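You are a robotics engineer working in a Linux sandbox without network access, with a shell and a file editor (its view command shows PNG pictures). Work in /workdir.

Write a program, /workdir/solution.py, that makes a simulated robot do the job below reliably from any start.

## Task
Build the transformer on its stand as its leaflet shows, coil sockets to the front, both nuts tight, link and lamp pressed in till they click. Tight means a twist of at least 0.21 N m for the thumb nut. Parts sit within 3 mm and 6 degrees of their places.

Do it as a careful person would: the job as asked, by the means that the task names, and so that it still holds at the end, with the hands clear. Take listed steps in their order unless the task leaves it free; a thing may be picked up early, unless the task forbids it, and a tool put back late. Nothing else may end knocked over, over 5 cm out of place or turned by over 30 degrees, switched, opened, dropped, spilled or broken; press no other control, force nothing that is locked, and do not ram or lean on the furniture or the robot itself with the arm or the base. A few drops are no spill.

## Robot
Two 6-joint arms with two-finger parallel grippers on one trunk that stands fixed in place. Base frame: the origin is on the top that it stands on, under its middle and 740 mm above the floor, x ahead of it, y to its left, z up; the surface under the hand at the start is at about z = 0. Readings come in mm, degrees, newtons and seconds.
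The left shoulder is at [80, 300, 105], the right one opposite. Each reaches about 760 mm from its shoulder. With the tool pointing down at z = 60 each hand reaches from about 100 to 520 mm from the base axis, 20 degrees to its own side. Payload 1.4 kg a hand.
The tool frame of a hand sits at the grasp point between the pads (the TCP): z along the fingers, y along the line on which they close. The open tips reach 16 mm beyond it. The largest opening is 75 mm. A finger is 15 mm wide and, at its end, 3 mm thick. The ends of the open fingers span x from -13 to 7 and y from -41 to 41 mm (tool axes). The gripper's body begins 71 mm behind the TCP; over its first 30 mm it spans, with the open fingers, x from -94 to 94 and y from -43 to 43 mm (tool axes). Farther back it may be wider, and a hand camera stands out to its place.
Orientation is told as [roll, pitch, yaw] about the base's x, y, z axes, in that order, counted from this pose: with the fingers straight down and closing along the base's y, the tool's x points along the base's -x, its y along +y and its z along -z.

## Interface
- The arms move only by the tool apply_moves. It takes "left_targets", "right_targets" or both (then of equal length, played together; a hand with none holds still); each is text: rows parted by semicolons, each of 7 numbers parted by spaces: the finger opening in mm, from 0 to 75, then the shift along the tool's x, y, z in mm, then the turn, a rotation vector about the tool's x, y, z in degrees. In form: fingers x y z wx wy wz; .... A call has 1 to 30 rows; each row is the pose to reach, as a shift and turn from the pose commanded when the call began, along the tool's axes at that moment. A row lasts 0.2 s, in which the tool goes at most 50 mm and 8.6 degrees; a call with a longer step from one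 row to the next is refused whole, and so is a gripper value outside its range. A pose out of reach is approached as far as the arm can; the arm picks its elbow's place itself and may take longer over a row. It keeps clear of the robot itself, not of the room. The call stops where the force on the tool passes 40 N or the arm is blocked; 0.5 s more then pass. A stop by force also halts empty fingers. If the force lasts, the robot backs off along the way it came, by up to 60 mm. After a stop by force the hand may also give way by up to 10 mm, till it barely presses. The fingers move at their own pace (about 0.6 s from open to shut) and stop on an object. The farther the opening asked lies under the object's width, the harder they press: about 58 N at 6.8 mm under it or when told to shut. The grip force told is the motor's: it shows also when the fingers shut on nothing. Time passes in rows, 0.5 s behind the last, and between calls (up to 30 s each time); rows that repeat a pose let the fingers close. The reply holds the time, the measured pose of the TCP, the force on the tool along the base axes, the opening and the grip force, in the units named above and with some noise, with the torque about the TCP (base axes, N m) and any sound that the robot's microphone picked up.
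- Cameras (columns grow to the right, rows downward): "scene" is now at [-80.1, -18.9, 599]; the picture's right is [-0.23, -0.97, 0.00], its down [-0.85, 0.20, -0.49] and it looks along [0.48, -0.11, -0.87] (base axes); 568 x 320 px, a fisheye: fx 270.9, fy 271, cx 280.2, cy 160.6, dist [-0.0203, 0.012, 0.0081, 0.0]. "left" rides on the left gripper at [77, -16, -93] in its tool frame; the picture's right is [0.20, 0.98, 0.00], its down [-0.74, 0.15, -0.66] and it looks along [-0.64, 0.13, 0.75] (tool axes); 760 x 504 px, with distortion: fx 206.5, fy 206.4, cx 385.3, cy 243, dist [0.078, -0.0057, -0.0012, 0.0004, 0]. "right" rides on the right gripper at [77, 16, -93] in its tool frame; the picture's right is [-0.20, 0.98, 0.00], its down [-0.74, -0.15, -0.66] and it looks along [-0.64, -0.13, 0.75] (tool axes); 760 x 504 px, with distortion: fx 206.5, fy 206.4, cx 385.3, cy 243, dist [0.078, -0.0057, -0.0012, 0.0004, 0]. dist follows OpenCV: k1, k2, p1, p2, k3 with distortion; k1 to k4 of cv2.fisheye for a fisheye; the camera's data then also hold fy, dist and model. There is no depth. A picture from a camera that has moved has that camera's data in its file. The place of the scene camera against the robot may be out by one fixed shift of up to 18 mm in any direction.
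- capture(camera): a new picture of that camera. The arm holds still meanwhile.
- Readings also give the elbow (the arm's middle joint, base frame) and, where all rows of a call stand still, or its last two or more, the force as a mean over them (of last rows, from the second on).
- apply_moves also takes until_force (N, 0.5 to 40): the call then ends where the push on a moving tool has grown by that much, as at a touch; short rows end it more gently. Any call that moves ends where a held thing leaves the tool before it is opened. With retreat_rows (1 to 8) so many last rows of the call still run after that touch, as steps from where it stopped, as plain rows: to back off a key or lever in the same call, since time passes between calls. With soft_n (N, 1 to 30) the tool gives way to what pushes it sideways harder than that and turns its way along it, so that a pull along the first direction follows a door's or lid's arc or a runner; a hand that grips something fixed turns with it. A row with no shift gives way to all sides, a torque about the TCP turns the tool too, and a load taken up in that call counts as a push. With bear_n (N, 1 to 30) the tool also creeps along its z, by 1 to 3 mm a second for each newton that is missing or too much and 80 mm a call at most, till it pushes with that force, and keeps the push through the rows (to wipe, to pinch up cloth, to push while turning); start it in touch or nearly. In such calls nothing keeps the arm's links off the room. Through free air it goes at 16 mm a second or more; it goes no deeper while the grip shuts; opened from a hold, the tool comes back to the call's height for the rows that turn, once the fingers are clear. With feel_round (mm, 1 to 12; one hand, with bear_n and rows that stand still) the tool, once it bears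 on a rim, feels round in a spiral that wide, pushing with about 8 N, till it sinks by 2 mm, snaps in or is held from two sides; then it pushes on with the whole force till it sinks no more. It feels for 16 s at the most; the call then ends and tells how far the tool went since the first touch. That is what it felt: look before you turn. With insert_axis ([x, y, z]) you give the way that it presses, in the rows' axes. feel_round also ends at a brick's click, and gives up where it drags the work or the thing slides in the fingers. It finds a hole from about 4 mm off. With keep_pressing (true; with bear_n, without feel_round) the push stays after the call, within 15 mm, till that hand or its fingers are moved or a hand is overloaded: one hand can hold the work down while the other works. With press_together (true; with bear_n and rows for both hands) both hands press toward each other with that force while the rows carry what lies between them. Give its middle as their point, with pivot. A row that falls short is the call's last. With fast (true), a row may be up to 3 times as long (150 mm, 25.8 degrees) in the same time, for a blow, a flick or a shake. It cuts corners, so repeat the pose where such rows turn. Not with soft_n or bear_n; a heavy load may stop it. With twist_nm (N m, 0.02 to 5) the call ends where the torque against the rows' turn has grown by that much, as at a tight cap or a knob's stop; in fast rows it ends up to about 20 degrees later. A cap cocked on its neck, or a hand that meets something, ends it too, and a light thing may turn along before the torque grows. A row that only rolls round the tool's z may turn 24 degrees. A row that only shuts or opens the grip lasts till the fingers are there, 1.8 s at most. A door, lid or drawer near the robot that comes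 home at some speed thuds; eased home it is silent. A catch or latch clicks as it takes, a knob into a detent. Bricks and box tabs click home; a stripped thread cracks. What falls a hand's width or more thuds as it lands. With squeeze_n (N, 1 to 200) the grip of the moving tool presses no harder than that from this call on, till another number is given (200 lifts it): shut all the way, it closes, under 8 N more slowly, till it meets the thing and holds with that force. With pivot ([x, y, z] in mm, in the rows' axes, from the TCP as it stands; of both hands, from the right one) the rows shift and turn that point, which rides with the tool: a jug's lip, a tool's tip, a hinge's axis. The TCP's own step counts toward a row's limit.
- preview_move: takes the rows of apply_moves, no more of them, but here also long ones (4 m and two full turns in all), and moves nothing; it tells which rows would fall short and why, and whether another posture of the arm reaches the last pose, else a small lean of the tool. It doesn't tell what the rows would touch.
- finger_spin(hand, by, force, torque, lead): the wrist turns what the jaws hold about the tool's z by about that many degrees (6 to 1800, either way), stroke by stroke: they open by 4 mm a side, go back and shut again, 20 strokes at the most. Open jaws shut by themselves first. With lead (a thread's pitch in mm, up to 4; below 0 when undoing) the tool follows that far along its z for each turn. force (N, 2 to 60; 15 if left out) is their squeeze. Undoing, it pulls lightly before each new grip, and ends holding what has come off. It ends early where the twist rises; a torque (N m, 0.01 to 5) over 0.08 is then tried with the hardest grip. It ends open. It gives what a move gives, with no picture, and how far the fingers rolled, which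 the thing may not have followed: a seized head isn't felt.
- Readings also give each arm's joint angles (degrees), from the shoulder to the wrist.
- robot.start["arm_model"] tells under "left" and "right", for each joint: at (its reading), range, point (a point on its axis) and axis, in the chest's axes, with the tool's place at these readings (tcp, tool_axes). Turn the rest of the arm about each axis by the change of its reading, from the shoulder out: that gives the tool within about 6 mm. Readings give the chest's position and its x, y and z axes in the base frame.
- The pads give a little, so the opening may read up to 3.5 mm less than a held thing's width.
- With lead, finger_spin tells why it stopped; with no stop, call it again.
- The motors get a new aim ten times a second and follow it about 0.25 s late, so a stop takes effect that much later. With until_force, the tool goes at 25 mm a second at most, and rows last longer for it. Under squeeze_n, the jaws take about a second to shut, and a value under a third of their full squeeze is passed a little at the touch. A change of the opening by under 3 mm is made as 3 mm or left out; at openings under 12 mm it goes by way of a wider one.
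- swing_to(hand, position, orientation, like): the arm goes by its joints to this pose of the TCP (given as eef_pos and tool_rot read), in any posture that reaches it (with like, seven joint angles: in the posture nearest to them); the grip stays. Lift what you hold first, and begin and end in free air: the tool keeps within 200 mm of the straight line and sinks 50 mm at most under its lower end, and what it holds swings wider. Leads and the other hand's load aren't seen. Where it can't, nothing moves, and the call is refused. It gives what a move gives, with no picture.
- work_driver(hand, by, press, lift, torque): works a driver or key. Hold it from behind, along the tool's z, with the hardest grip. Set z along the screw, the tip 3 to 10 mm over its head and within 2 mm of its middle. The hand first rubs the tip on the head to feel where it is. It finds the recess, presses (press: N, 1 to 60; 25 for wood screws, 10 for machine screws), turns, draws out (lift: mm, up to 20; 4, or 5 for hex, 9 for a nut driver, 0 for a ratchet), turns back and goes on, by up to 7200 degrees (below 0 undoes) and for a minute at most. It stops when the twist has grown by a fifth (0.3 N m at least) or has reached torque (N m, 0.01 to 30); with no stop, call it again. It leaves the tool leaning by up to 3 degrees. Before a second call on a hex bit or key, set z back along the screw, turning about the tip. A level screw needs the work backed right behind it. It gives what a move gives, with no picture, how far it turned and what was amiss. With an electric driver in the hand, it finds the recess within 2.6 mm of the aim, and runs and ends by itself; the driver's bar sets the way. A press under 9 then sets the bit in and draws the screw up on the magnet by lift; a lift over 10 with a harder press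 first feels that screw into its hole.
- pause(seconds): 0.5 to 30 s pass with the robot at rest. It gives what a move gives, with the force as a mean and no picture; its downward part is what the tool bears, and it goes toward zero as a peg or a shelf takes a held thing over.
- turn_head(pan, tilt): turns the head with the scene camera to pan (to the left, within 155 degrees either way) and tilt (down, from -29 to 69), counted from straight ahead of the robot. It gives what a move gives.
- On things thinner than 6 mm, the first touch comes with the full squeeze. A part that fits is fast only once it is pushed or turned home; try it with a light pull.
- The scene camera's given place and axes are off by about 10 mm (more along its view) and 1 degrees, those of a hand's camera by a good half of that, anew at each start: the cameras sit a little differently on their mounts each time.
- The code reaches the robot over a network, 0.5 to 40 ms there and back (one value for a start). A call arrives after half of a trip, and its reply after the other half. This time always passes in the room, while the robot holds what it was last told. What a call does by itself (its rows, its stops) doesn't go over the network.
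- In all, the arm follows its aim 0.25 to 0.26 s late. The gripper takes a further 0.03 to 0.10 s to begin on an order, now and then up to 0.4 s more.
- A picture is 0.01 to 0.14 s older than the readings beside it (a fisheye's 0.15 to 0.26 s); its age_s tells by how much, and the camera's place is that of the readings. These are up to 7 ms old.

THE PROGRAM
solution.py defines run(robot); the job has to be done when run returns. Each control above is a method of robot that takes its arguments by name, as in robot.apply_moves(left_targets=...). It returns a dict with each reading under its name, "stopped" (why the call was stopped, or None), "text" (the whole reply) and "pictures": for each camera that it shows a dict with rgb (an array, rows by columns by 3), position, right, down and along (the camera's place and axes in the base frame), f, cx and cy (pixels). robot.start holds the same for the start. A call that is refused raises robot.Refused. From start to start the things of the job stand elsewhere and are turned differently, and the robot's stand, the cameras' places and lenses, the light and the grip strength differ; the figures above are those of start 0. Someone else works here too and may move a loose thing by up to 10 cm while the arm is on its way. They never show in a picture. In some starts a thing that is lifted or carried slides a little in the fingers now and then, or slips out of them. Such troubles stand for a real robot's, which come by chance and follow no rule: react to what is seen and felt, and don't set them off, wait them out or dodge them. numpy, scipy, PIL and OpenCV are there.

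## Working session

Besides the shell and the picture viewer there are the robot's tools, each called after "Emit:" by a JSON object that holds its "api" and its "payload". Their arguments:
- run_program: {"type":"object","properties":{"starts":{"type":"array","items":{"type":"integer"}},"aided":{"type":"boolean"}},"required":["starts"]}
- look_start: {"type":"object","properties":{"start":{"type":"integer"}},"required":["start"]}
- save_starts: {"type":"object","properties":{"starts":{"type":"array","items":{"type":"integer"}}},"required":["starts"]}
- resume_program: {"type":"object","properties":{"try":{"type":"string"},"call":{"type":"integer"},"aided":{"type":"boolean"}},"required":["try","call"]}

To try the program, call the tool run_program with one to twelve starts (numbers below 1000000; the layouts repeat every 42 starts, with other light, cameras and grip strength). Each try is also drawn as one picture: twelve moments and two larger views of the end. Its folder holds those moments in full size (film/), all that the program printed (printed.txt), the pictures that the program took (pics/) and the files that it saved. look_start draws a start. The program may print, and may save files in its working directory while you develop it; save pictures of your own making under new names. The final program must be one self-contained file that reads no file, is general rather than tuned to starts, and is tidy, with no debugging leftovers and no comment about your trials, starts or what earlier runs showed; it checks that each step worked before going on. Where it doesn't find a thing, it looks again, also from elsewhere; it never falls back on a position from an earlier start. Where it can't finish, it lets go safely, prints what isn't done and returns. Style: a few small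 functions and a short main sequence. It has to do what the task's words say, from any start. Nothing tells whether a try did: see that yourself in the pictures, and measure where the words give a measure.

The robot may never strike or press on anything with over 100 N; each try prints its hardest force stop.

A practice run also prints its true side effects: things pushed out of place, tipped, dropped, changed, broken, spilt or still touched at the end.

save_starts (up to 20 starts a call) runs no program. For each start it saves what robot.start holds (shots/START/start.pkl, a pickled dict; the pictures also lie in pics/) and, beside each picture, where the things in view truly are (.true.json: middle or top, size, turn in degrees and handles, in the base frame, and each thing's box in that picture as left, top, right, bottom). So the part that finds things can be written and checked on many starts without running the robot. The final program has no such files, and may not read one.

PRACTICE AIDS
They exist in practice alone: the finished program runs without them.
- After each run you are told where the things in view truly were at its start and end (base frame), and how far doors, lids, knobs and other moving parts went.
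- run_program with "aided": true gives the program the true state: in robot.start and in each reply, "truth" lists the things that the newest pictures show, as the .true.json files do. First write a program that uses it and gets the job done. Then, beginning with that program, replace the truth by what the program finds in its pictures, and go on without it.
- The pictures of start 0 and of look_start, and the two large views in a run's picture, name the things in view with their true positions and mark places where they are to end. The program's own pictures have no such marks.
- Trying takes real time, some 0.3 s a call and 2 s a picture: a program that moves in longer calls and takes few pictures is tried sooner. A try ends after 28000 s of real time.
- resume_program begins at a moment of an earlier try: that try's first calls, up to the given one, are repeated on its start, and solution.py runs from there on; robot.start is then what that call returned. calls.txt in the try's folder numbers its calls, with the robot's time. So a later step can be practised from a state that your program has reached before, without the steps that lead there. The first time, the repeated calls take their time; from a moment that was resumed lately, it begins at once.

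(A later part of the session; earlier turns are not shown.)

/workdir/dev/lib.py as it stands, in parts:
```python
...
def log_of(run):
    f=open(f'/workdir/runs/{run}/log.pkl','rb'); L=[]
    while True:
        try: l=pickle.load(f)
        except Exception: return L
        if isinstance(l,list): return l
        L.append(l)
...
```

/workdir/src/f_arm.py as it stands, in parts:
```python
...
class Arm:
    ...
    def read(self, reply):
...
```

View /workdir/pics/l1.png

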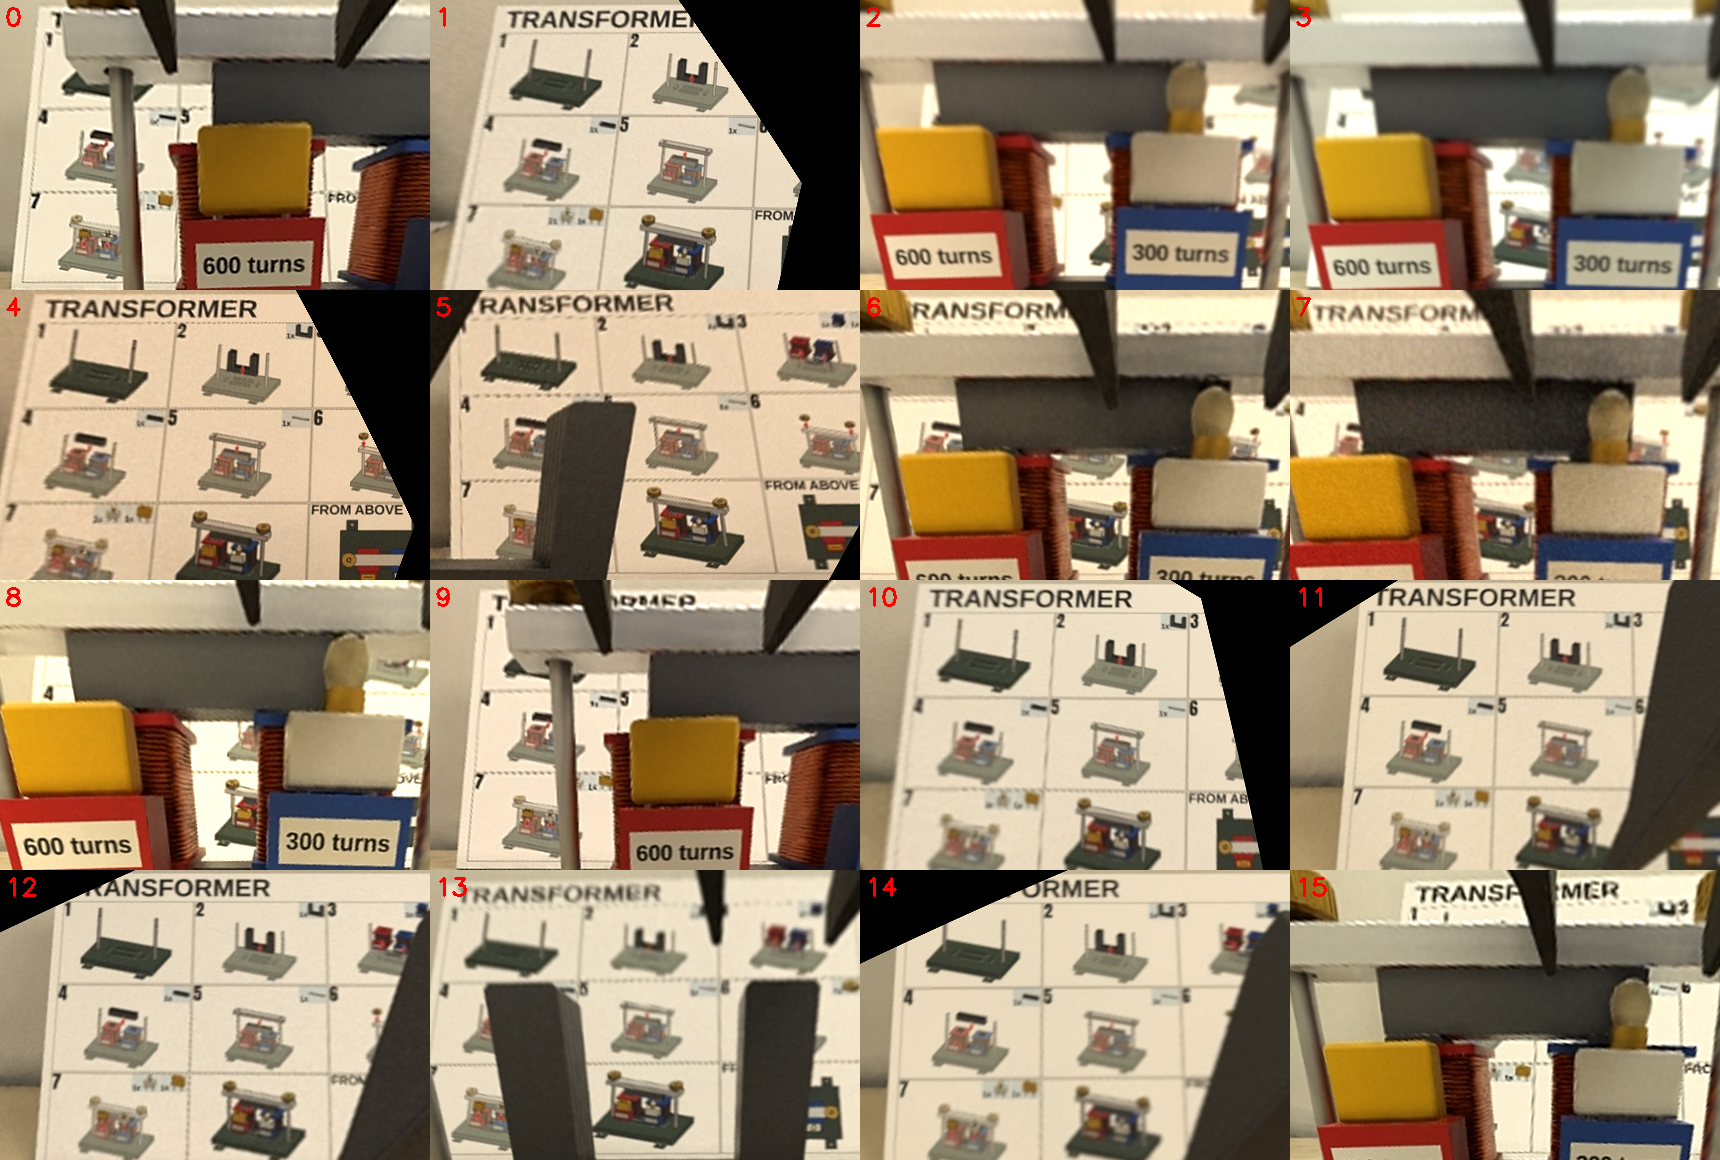

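View /workdir/pics/l2.png

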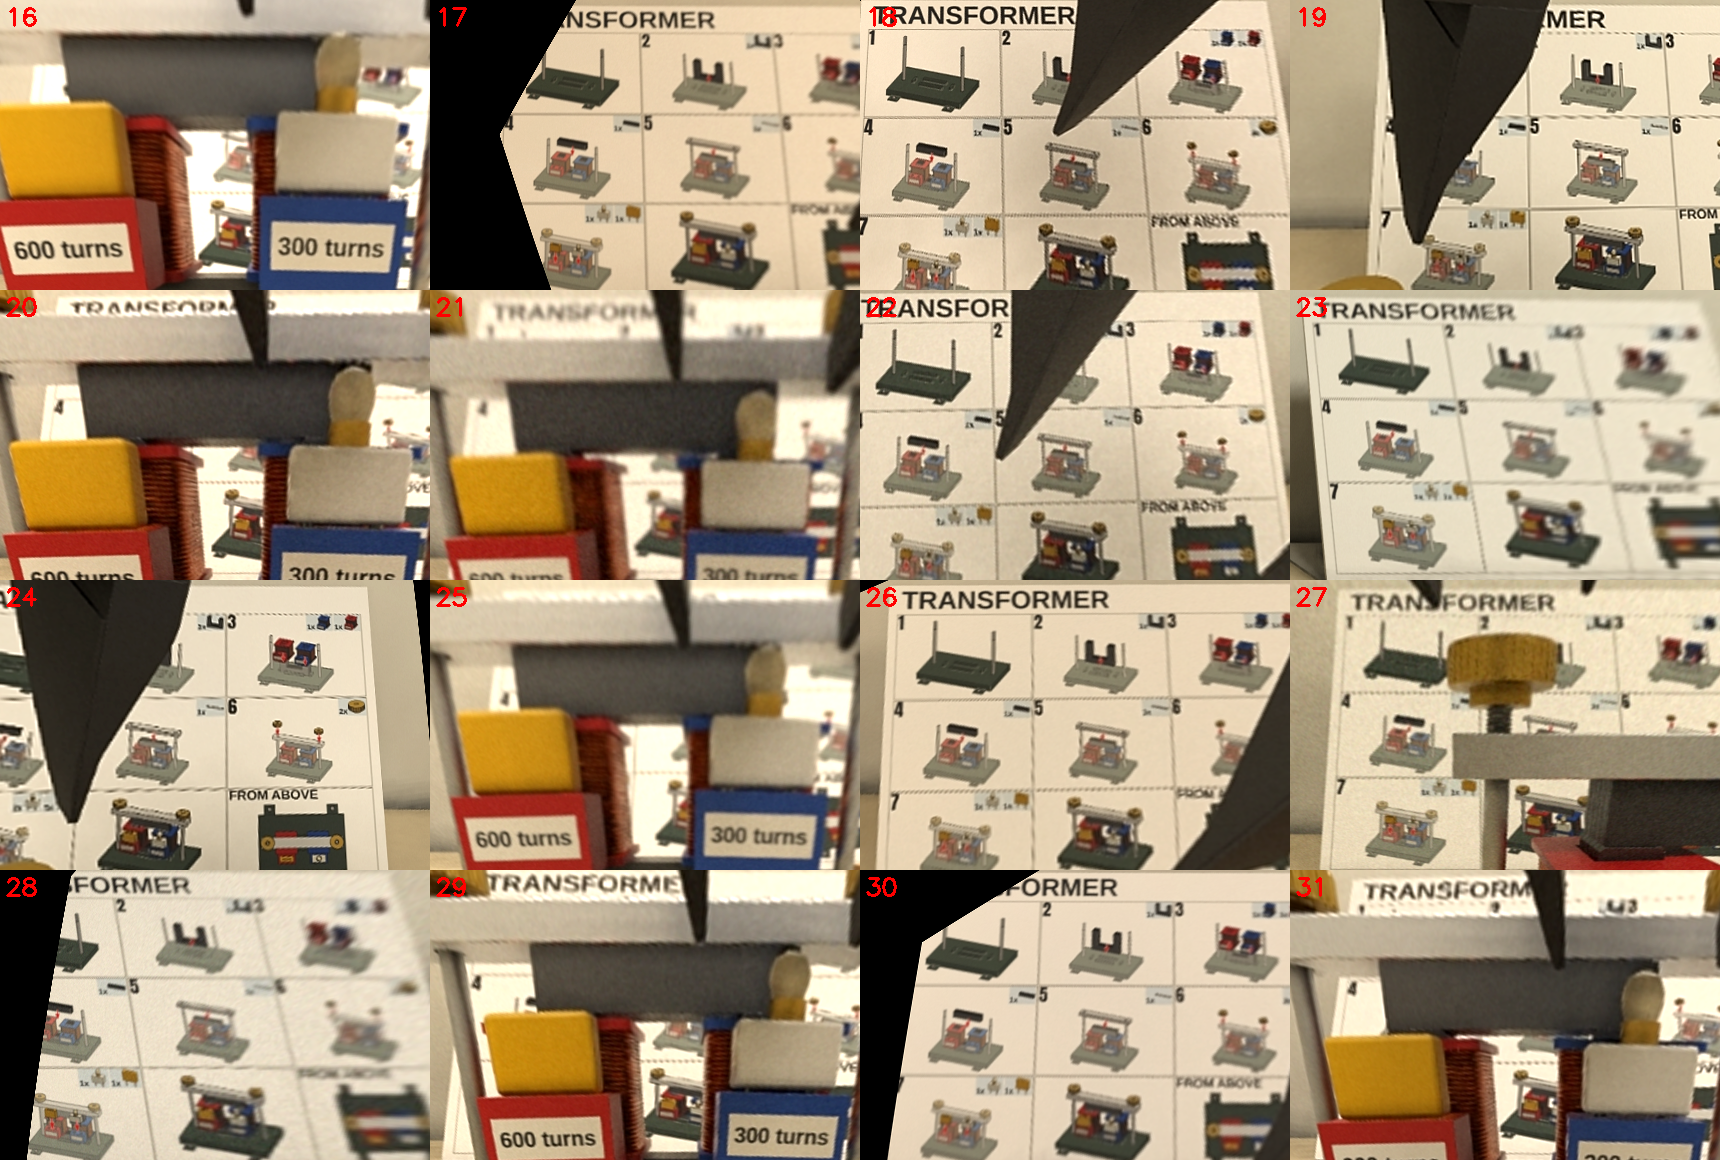

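View /workdir/pics/l3.png

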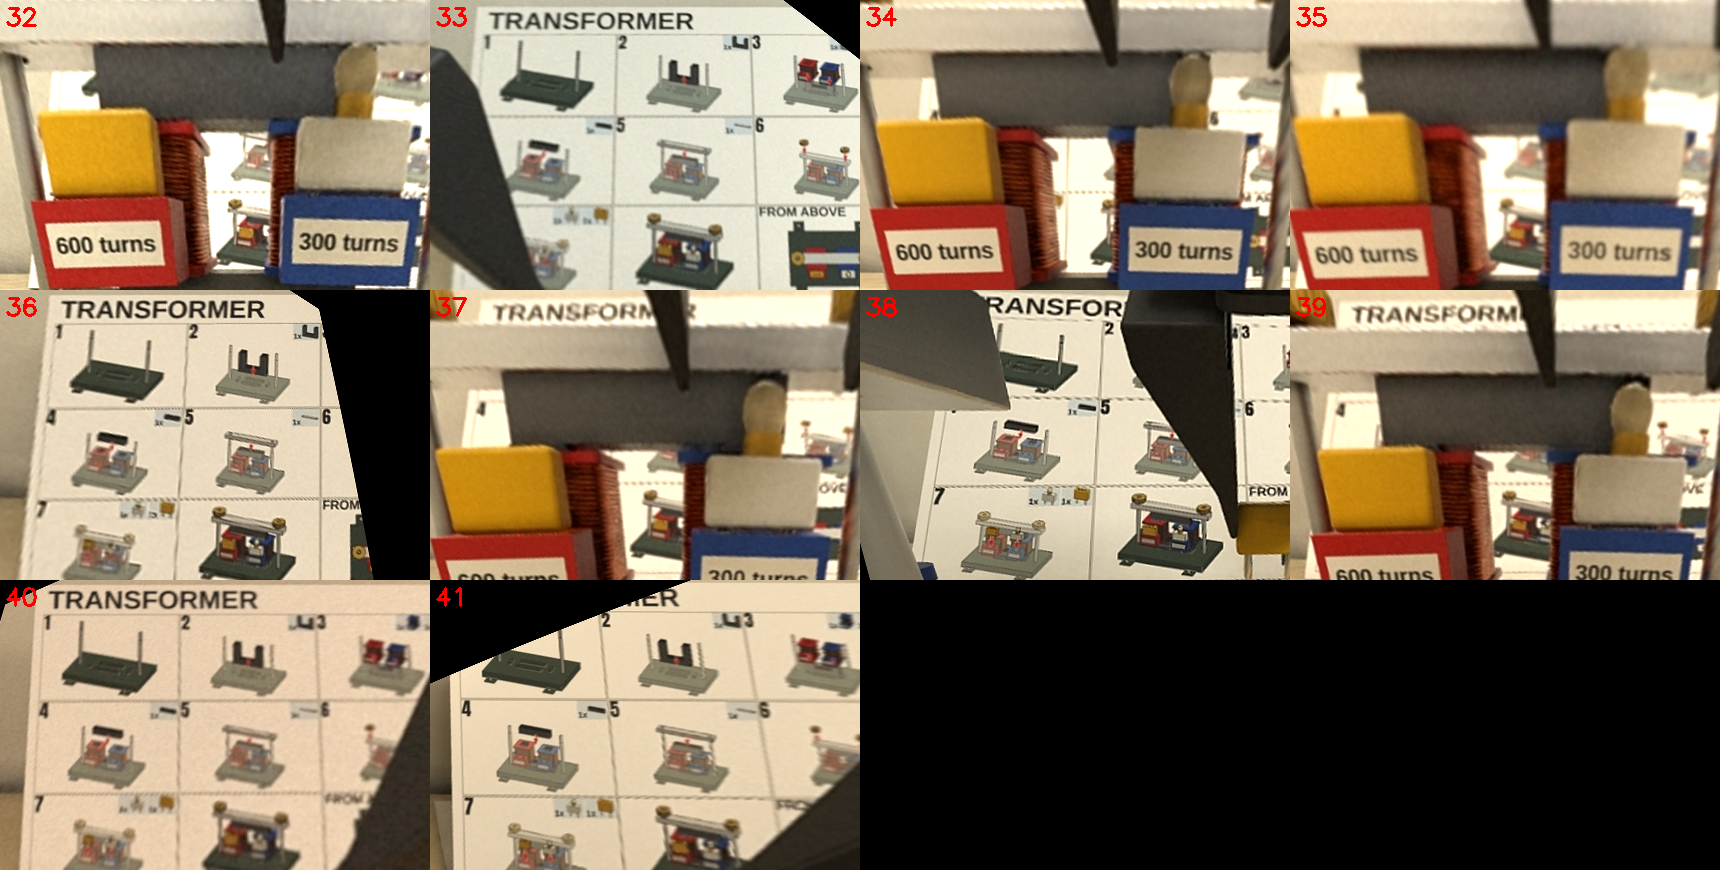

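```bash
cd /workdir; grep -v "^stroke\|^said" runs/035_start77/notes.txt | cut -c1-170 | grep -B22 -A25 "^mishap"; grep -v "^stroke\|^said\|^settle\|^lower" runs/035_start82/notes.txt | cut -c1-170 | grep -B4 -A14 "^mishap"
```

```text
settle 3 [-0.28  0.05  0.05]
width 19.6
grip 0.71 [-0.41 -0.1  -0.06  0.38 -0.11 -0.21]
look 41 right 0.00 0 fix [0. 0. 0.]
suits 3.9152314872012015
grip 0.58 [ 0.3   0.07  1.15 -0.12 -0.05 -0.09]
look 42 right 0.54 321 fix [-0.21 -0.65 -0.58]
miss [-1.59  0.61  3.96 -1.69  0.61  3.64]
settle 0 [ 0.22 -0.06 -0.66  0.14 -0.06 -0.55]
grip 0.48 [ 0.13  0.02  0.22 -0.06  0.04 -0.07]
look 43 right 0.51 313 fix [-0.41 -0.52 -0.48]
miss [ 0.    0.08 -0.81 -0.1   0.08 -0.7 ]
lower 4.2 0 [0.09 0.01 4.22]
lower -1.8 0 [ 0.79 -0.04  0.07]
inserted yoke 0
look 44 right 0.59 370 fix [-0.06 -0.37  0.15]
track yoke 0.6 63 0.73 [ 1.12 -0.45 -0.18 -0.07  0.04 -0.11]
seated yoke [ 1.12 -0.45 -0.18 -0.07  0.04 -0.11]
ck yoke 189
plan clamp bar 29.0 right 0 [-1.    0.   -0.    0.    0.38 -0.92 -0.   -5.55 19.4 ] 0.0 True
look 45 right 0.33 211 fix [0. 0. 0.]
track clamp bar 0.82 152 0.73 [-0.1  -1.    0.05 -0.05 -0.09 -0.36]
mishap something is in the right hand's way 
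ck mishap193 193
plan clamp bar 33.0 right 0 [ -1.     0.     0.     0.     0.71  -0.71  -0.   -12.02  18.02] 0.0 True
look 46 right 0.34 225 fix [0. 0. 0.]
track clamp bar 0.75 124 0.73 [-0.05  0.15 -0.59 -0.11 -0.07  0.03]
settle 0 [-0.15  0.98  0.58]
look 47 right 0.31 194 fix [0. 0. 0.]
track clamp bar 0.54 96 0.69 [ 0.17  0.13 -0.06 -0.02  0.04 -0.01]
settle 1 [ 0.36  0.56 -0.21]
settle 0 [-0.38 -0.3   0.02]
width 23.2
grip 0.52 [-0.42  0.32  0.59 -0.27  0.04  0.34]
look 48 right 0.32 214 fix [0. 0. 0.]
suits 13.351213992950768
grip 0.52 [ 0.11  0.01  0.19  0.01  0.15 -0.01]
look 49 right 0.55 261 fix [-0.03 -0.31  0.47]
miss [ 0.41 -0.3   9.67  0.   -0.3   9.4 ]
settle 1 [ 0.75  0.83 -1.84  0.41  0.83 -1.86]
grip 0.55 [-0.06  0.01  0.06 -0.04 -0.02 -0.06]
look 50 right 0.53 252 fix [-0.05 -0.73  0.06]
miss [ 0.8   0.54 -2.35  0.27  0.54 -2.12]
settle 3 [ 0.02 -0.29  0.36  0.28 -0.29  0.3 ]
lower 31.8 0 [ 0.1  -0.28 31.83]
lower 25.8 0 [ 0.71  0.07 27.22]
lower 20.7 0 [ 0.45 -0.03 22.42]
lower 15.9 0 [ 0.26 -0.38 18.12]
track red coil 0.69 217 0.95 [-1.1   0.66 -0.73  0.02  0.36 -0.05]
look 22 left 0.00 0 fix [0. 0. 0.]
track red coil 0.66 192 0.97 [ 0.1   0.15 -0.19 -0.    0.07 -0.01]
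width 47.7
mishap the left arm was stopped: stopped in row 5 (left hand): the held thing left the tool; the commanded pose is now the measured one 
ck mishap88 88
find red coil 0 None []
look 23 right 0.61 293 fix [0.15 0.21 0.39]
find red coil 0.68 [ 191.12 -315.52   -0.44] []
plan red coil 53.0 right 0 [-1.    0.    0.    0.    0.13 -0.99  0.    0.   42.  ] -9.999999999999998 True
look 24 right 0.83 100 fix [0.58 0.01 0.21]
track red coil 0.65 173 0.98 [-0.68 -0.12  0.56 -0.03  0.08 -0.17]
look 25 right 0.79 77 fix [0.2  0.29 0.19]
track red coil 0.61 167 0.97 [-0.42 -0.05  0.11  0.19  0.1  -0.12]
width 49.8
mishap the right arm was stopped: stopped in row 7 (right hand): the held thing left the tool; the commanded pose is now the measured one 
ck mishap103 103
find red coil 0 None []
look 26 right 0.62 351 fix [ 0.02  0.07 -0.1 ]
find red coil 0.63 [ 177.89 -315.82    0.01] []
plan red coil 40.0 right 0 [ 0.    1.    0.   -0.38  0.   -0.92  3.06  0.   49.39] 0.0 False
look 27 right 0.62 354 fix [ 0.5  -0.17 -0.13]
track red coil 0.88 169 0.99 [ 0.07 -0.38  0.06 -0.02  0.14  0.01]
look 28 right 0.62 314 fix [ 0.36  0.12 -0.27]
track red coil 0.9 180 0.99 [ 0.18  0.37 -0.04 -0.04  0.07 -0.02]
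width 47.7
grip 0.89 [-0.6   0.1  -0.23  0.31 -0.08  0.13]
look 29 right 0.66 376 fix [ 0.5  -0.1  -0.78]
grip 0.89 [ 0.05  0.08 -0.17  0.05  0.08  0.02]
look 30 right 0.73 18 fix [0. 0. 0.]
```

```bash
cd /workdir; export OMP_NUM_THREADS=1 OPENBLAS_NUM_THREADS=1; cat > dev/l2.py <<'E'
exec(open('/workdir/dev/lib.py').read())
L=log_of('035_start77'); k=[i for i,l in enumerate(L) if l[0]=='mishap'][0]
for l in L[k-8:k+4]:
    if l[0]=='move': print('want',l[2],'q',l[4],'sag',l[5],'way',l[6],l[7][:3,3],l[9][l[1]+'_contact_force'])
    else: print(l[0])
E
python dev/l2.py
```

```text
track
seated
plan
want [ 29.01  37.6   67.48  60.01 -18.72 -52.57] q [ 29.21  37.04  67.58  60.12 -18.66 -52.26] sag [-0.03 -0.1   0.02 -0.03 -0.06 -0.03] way [-1.  1. -1.  1.  1.  1.] [469.48 -52.47  67.81] [-2.8, -1.2, -0.1]
look
track
want [ 28.99  37.65  72.18  55.11 -18.55 -52.25] q [ 28.82  38.25  71.37  55.39 -18.48 -52.34] sag [-0.18  0.35 -0.06 -0.12 -0.11 -0.28] way [-1.  1.  1. -1.  1.  0.] [473.25 -54.46  41.89] [2.9, 1.8, 2.2]
want [ 28.99  37.65  72.18  55.11 -18.55 -52.25] q [ 29.    38.1   72.89  54.69 -18.58 -52.23] sag [-0.05 -0.14  0.58 -0.35 -0.17 -0.22] way [ 1. -1.  1. -1. -1.  1.] [468.8  -54.95  36.06] [7.0, 2.4, -0.3]
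mishap
want [ 28.97  37.57  66.92  61.2  -18.59 -52.26] q [ 29.    37.92  66.98  61.16 -18.61 -52.35] sag [0. 0. 0. 0. 0. 0.] way [-0. -1. -1.  1.  0. -0.] [468.46 -54.87  63.11] [0.2, -1.3, -1.5]
plan
want [ 20.97  26.87  90.78  36.58 -39.57 -53.73] q [ 20.99  26.42  90.97  36.26 -39.35 -53.93] sag [-0.01 -0.07 -0.01  0.01  0.    0.02] way [-1.  1.  1. -1. -1. -1.] [471.05 -60.68  64.89] [0.2, 0.0, 2.1]
```

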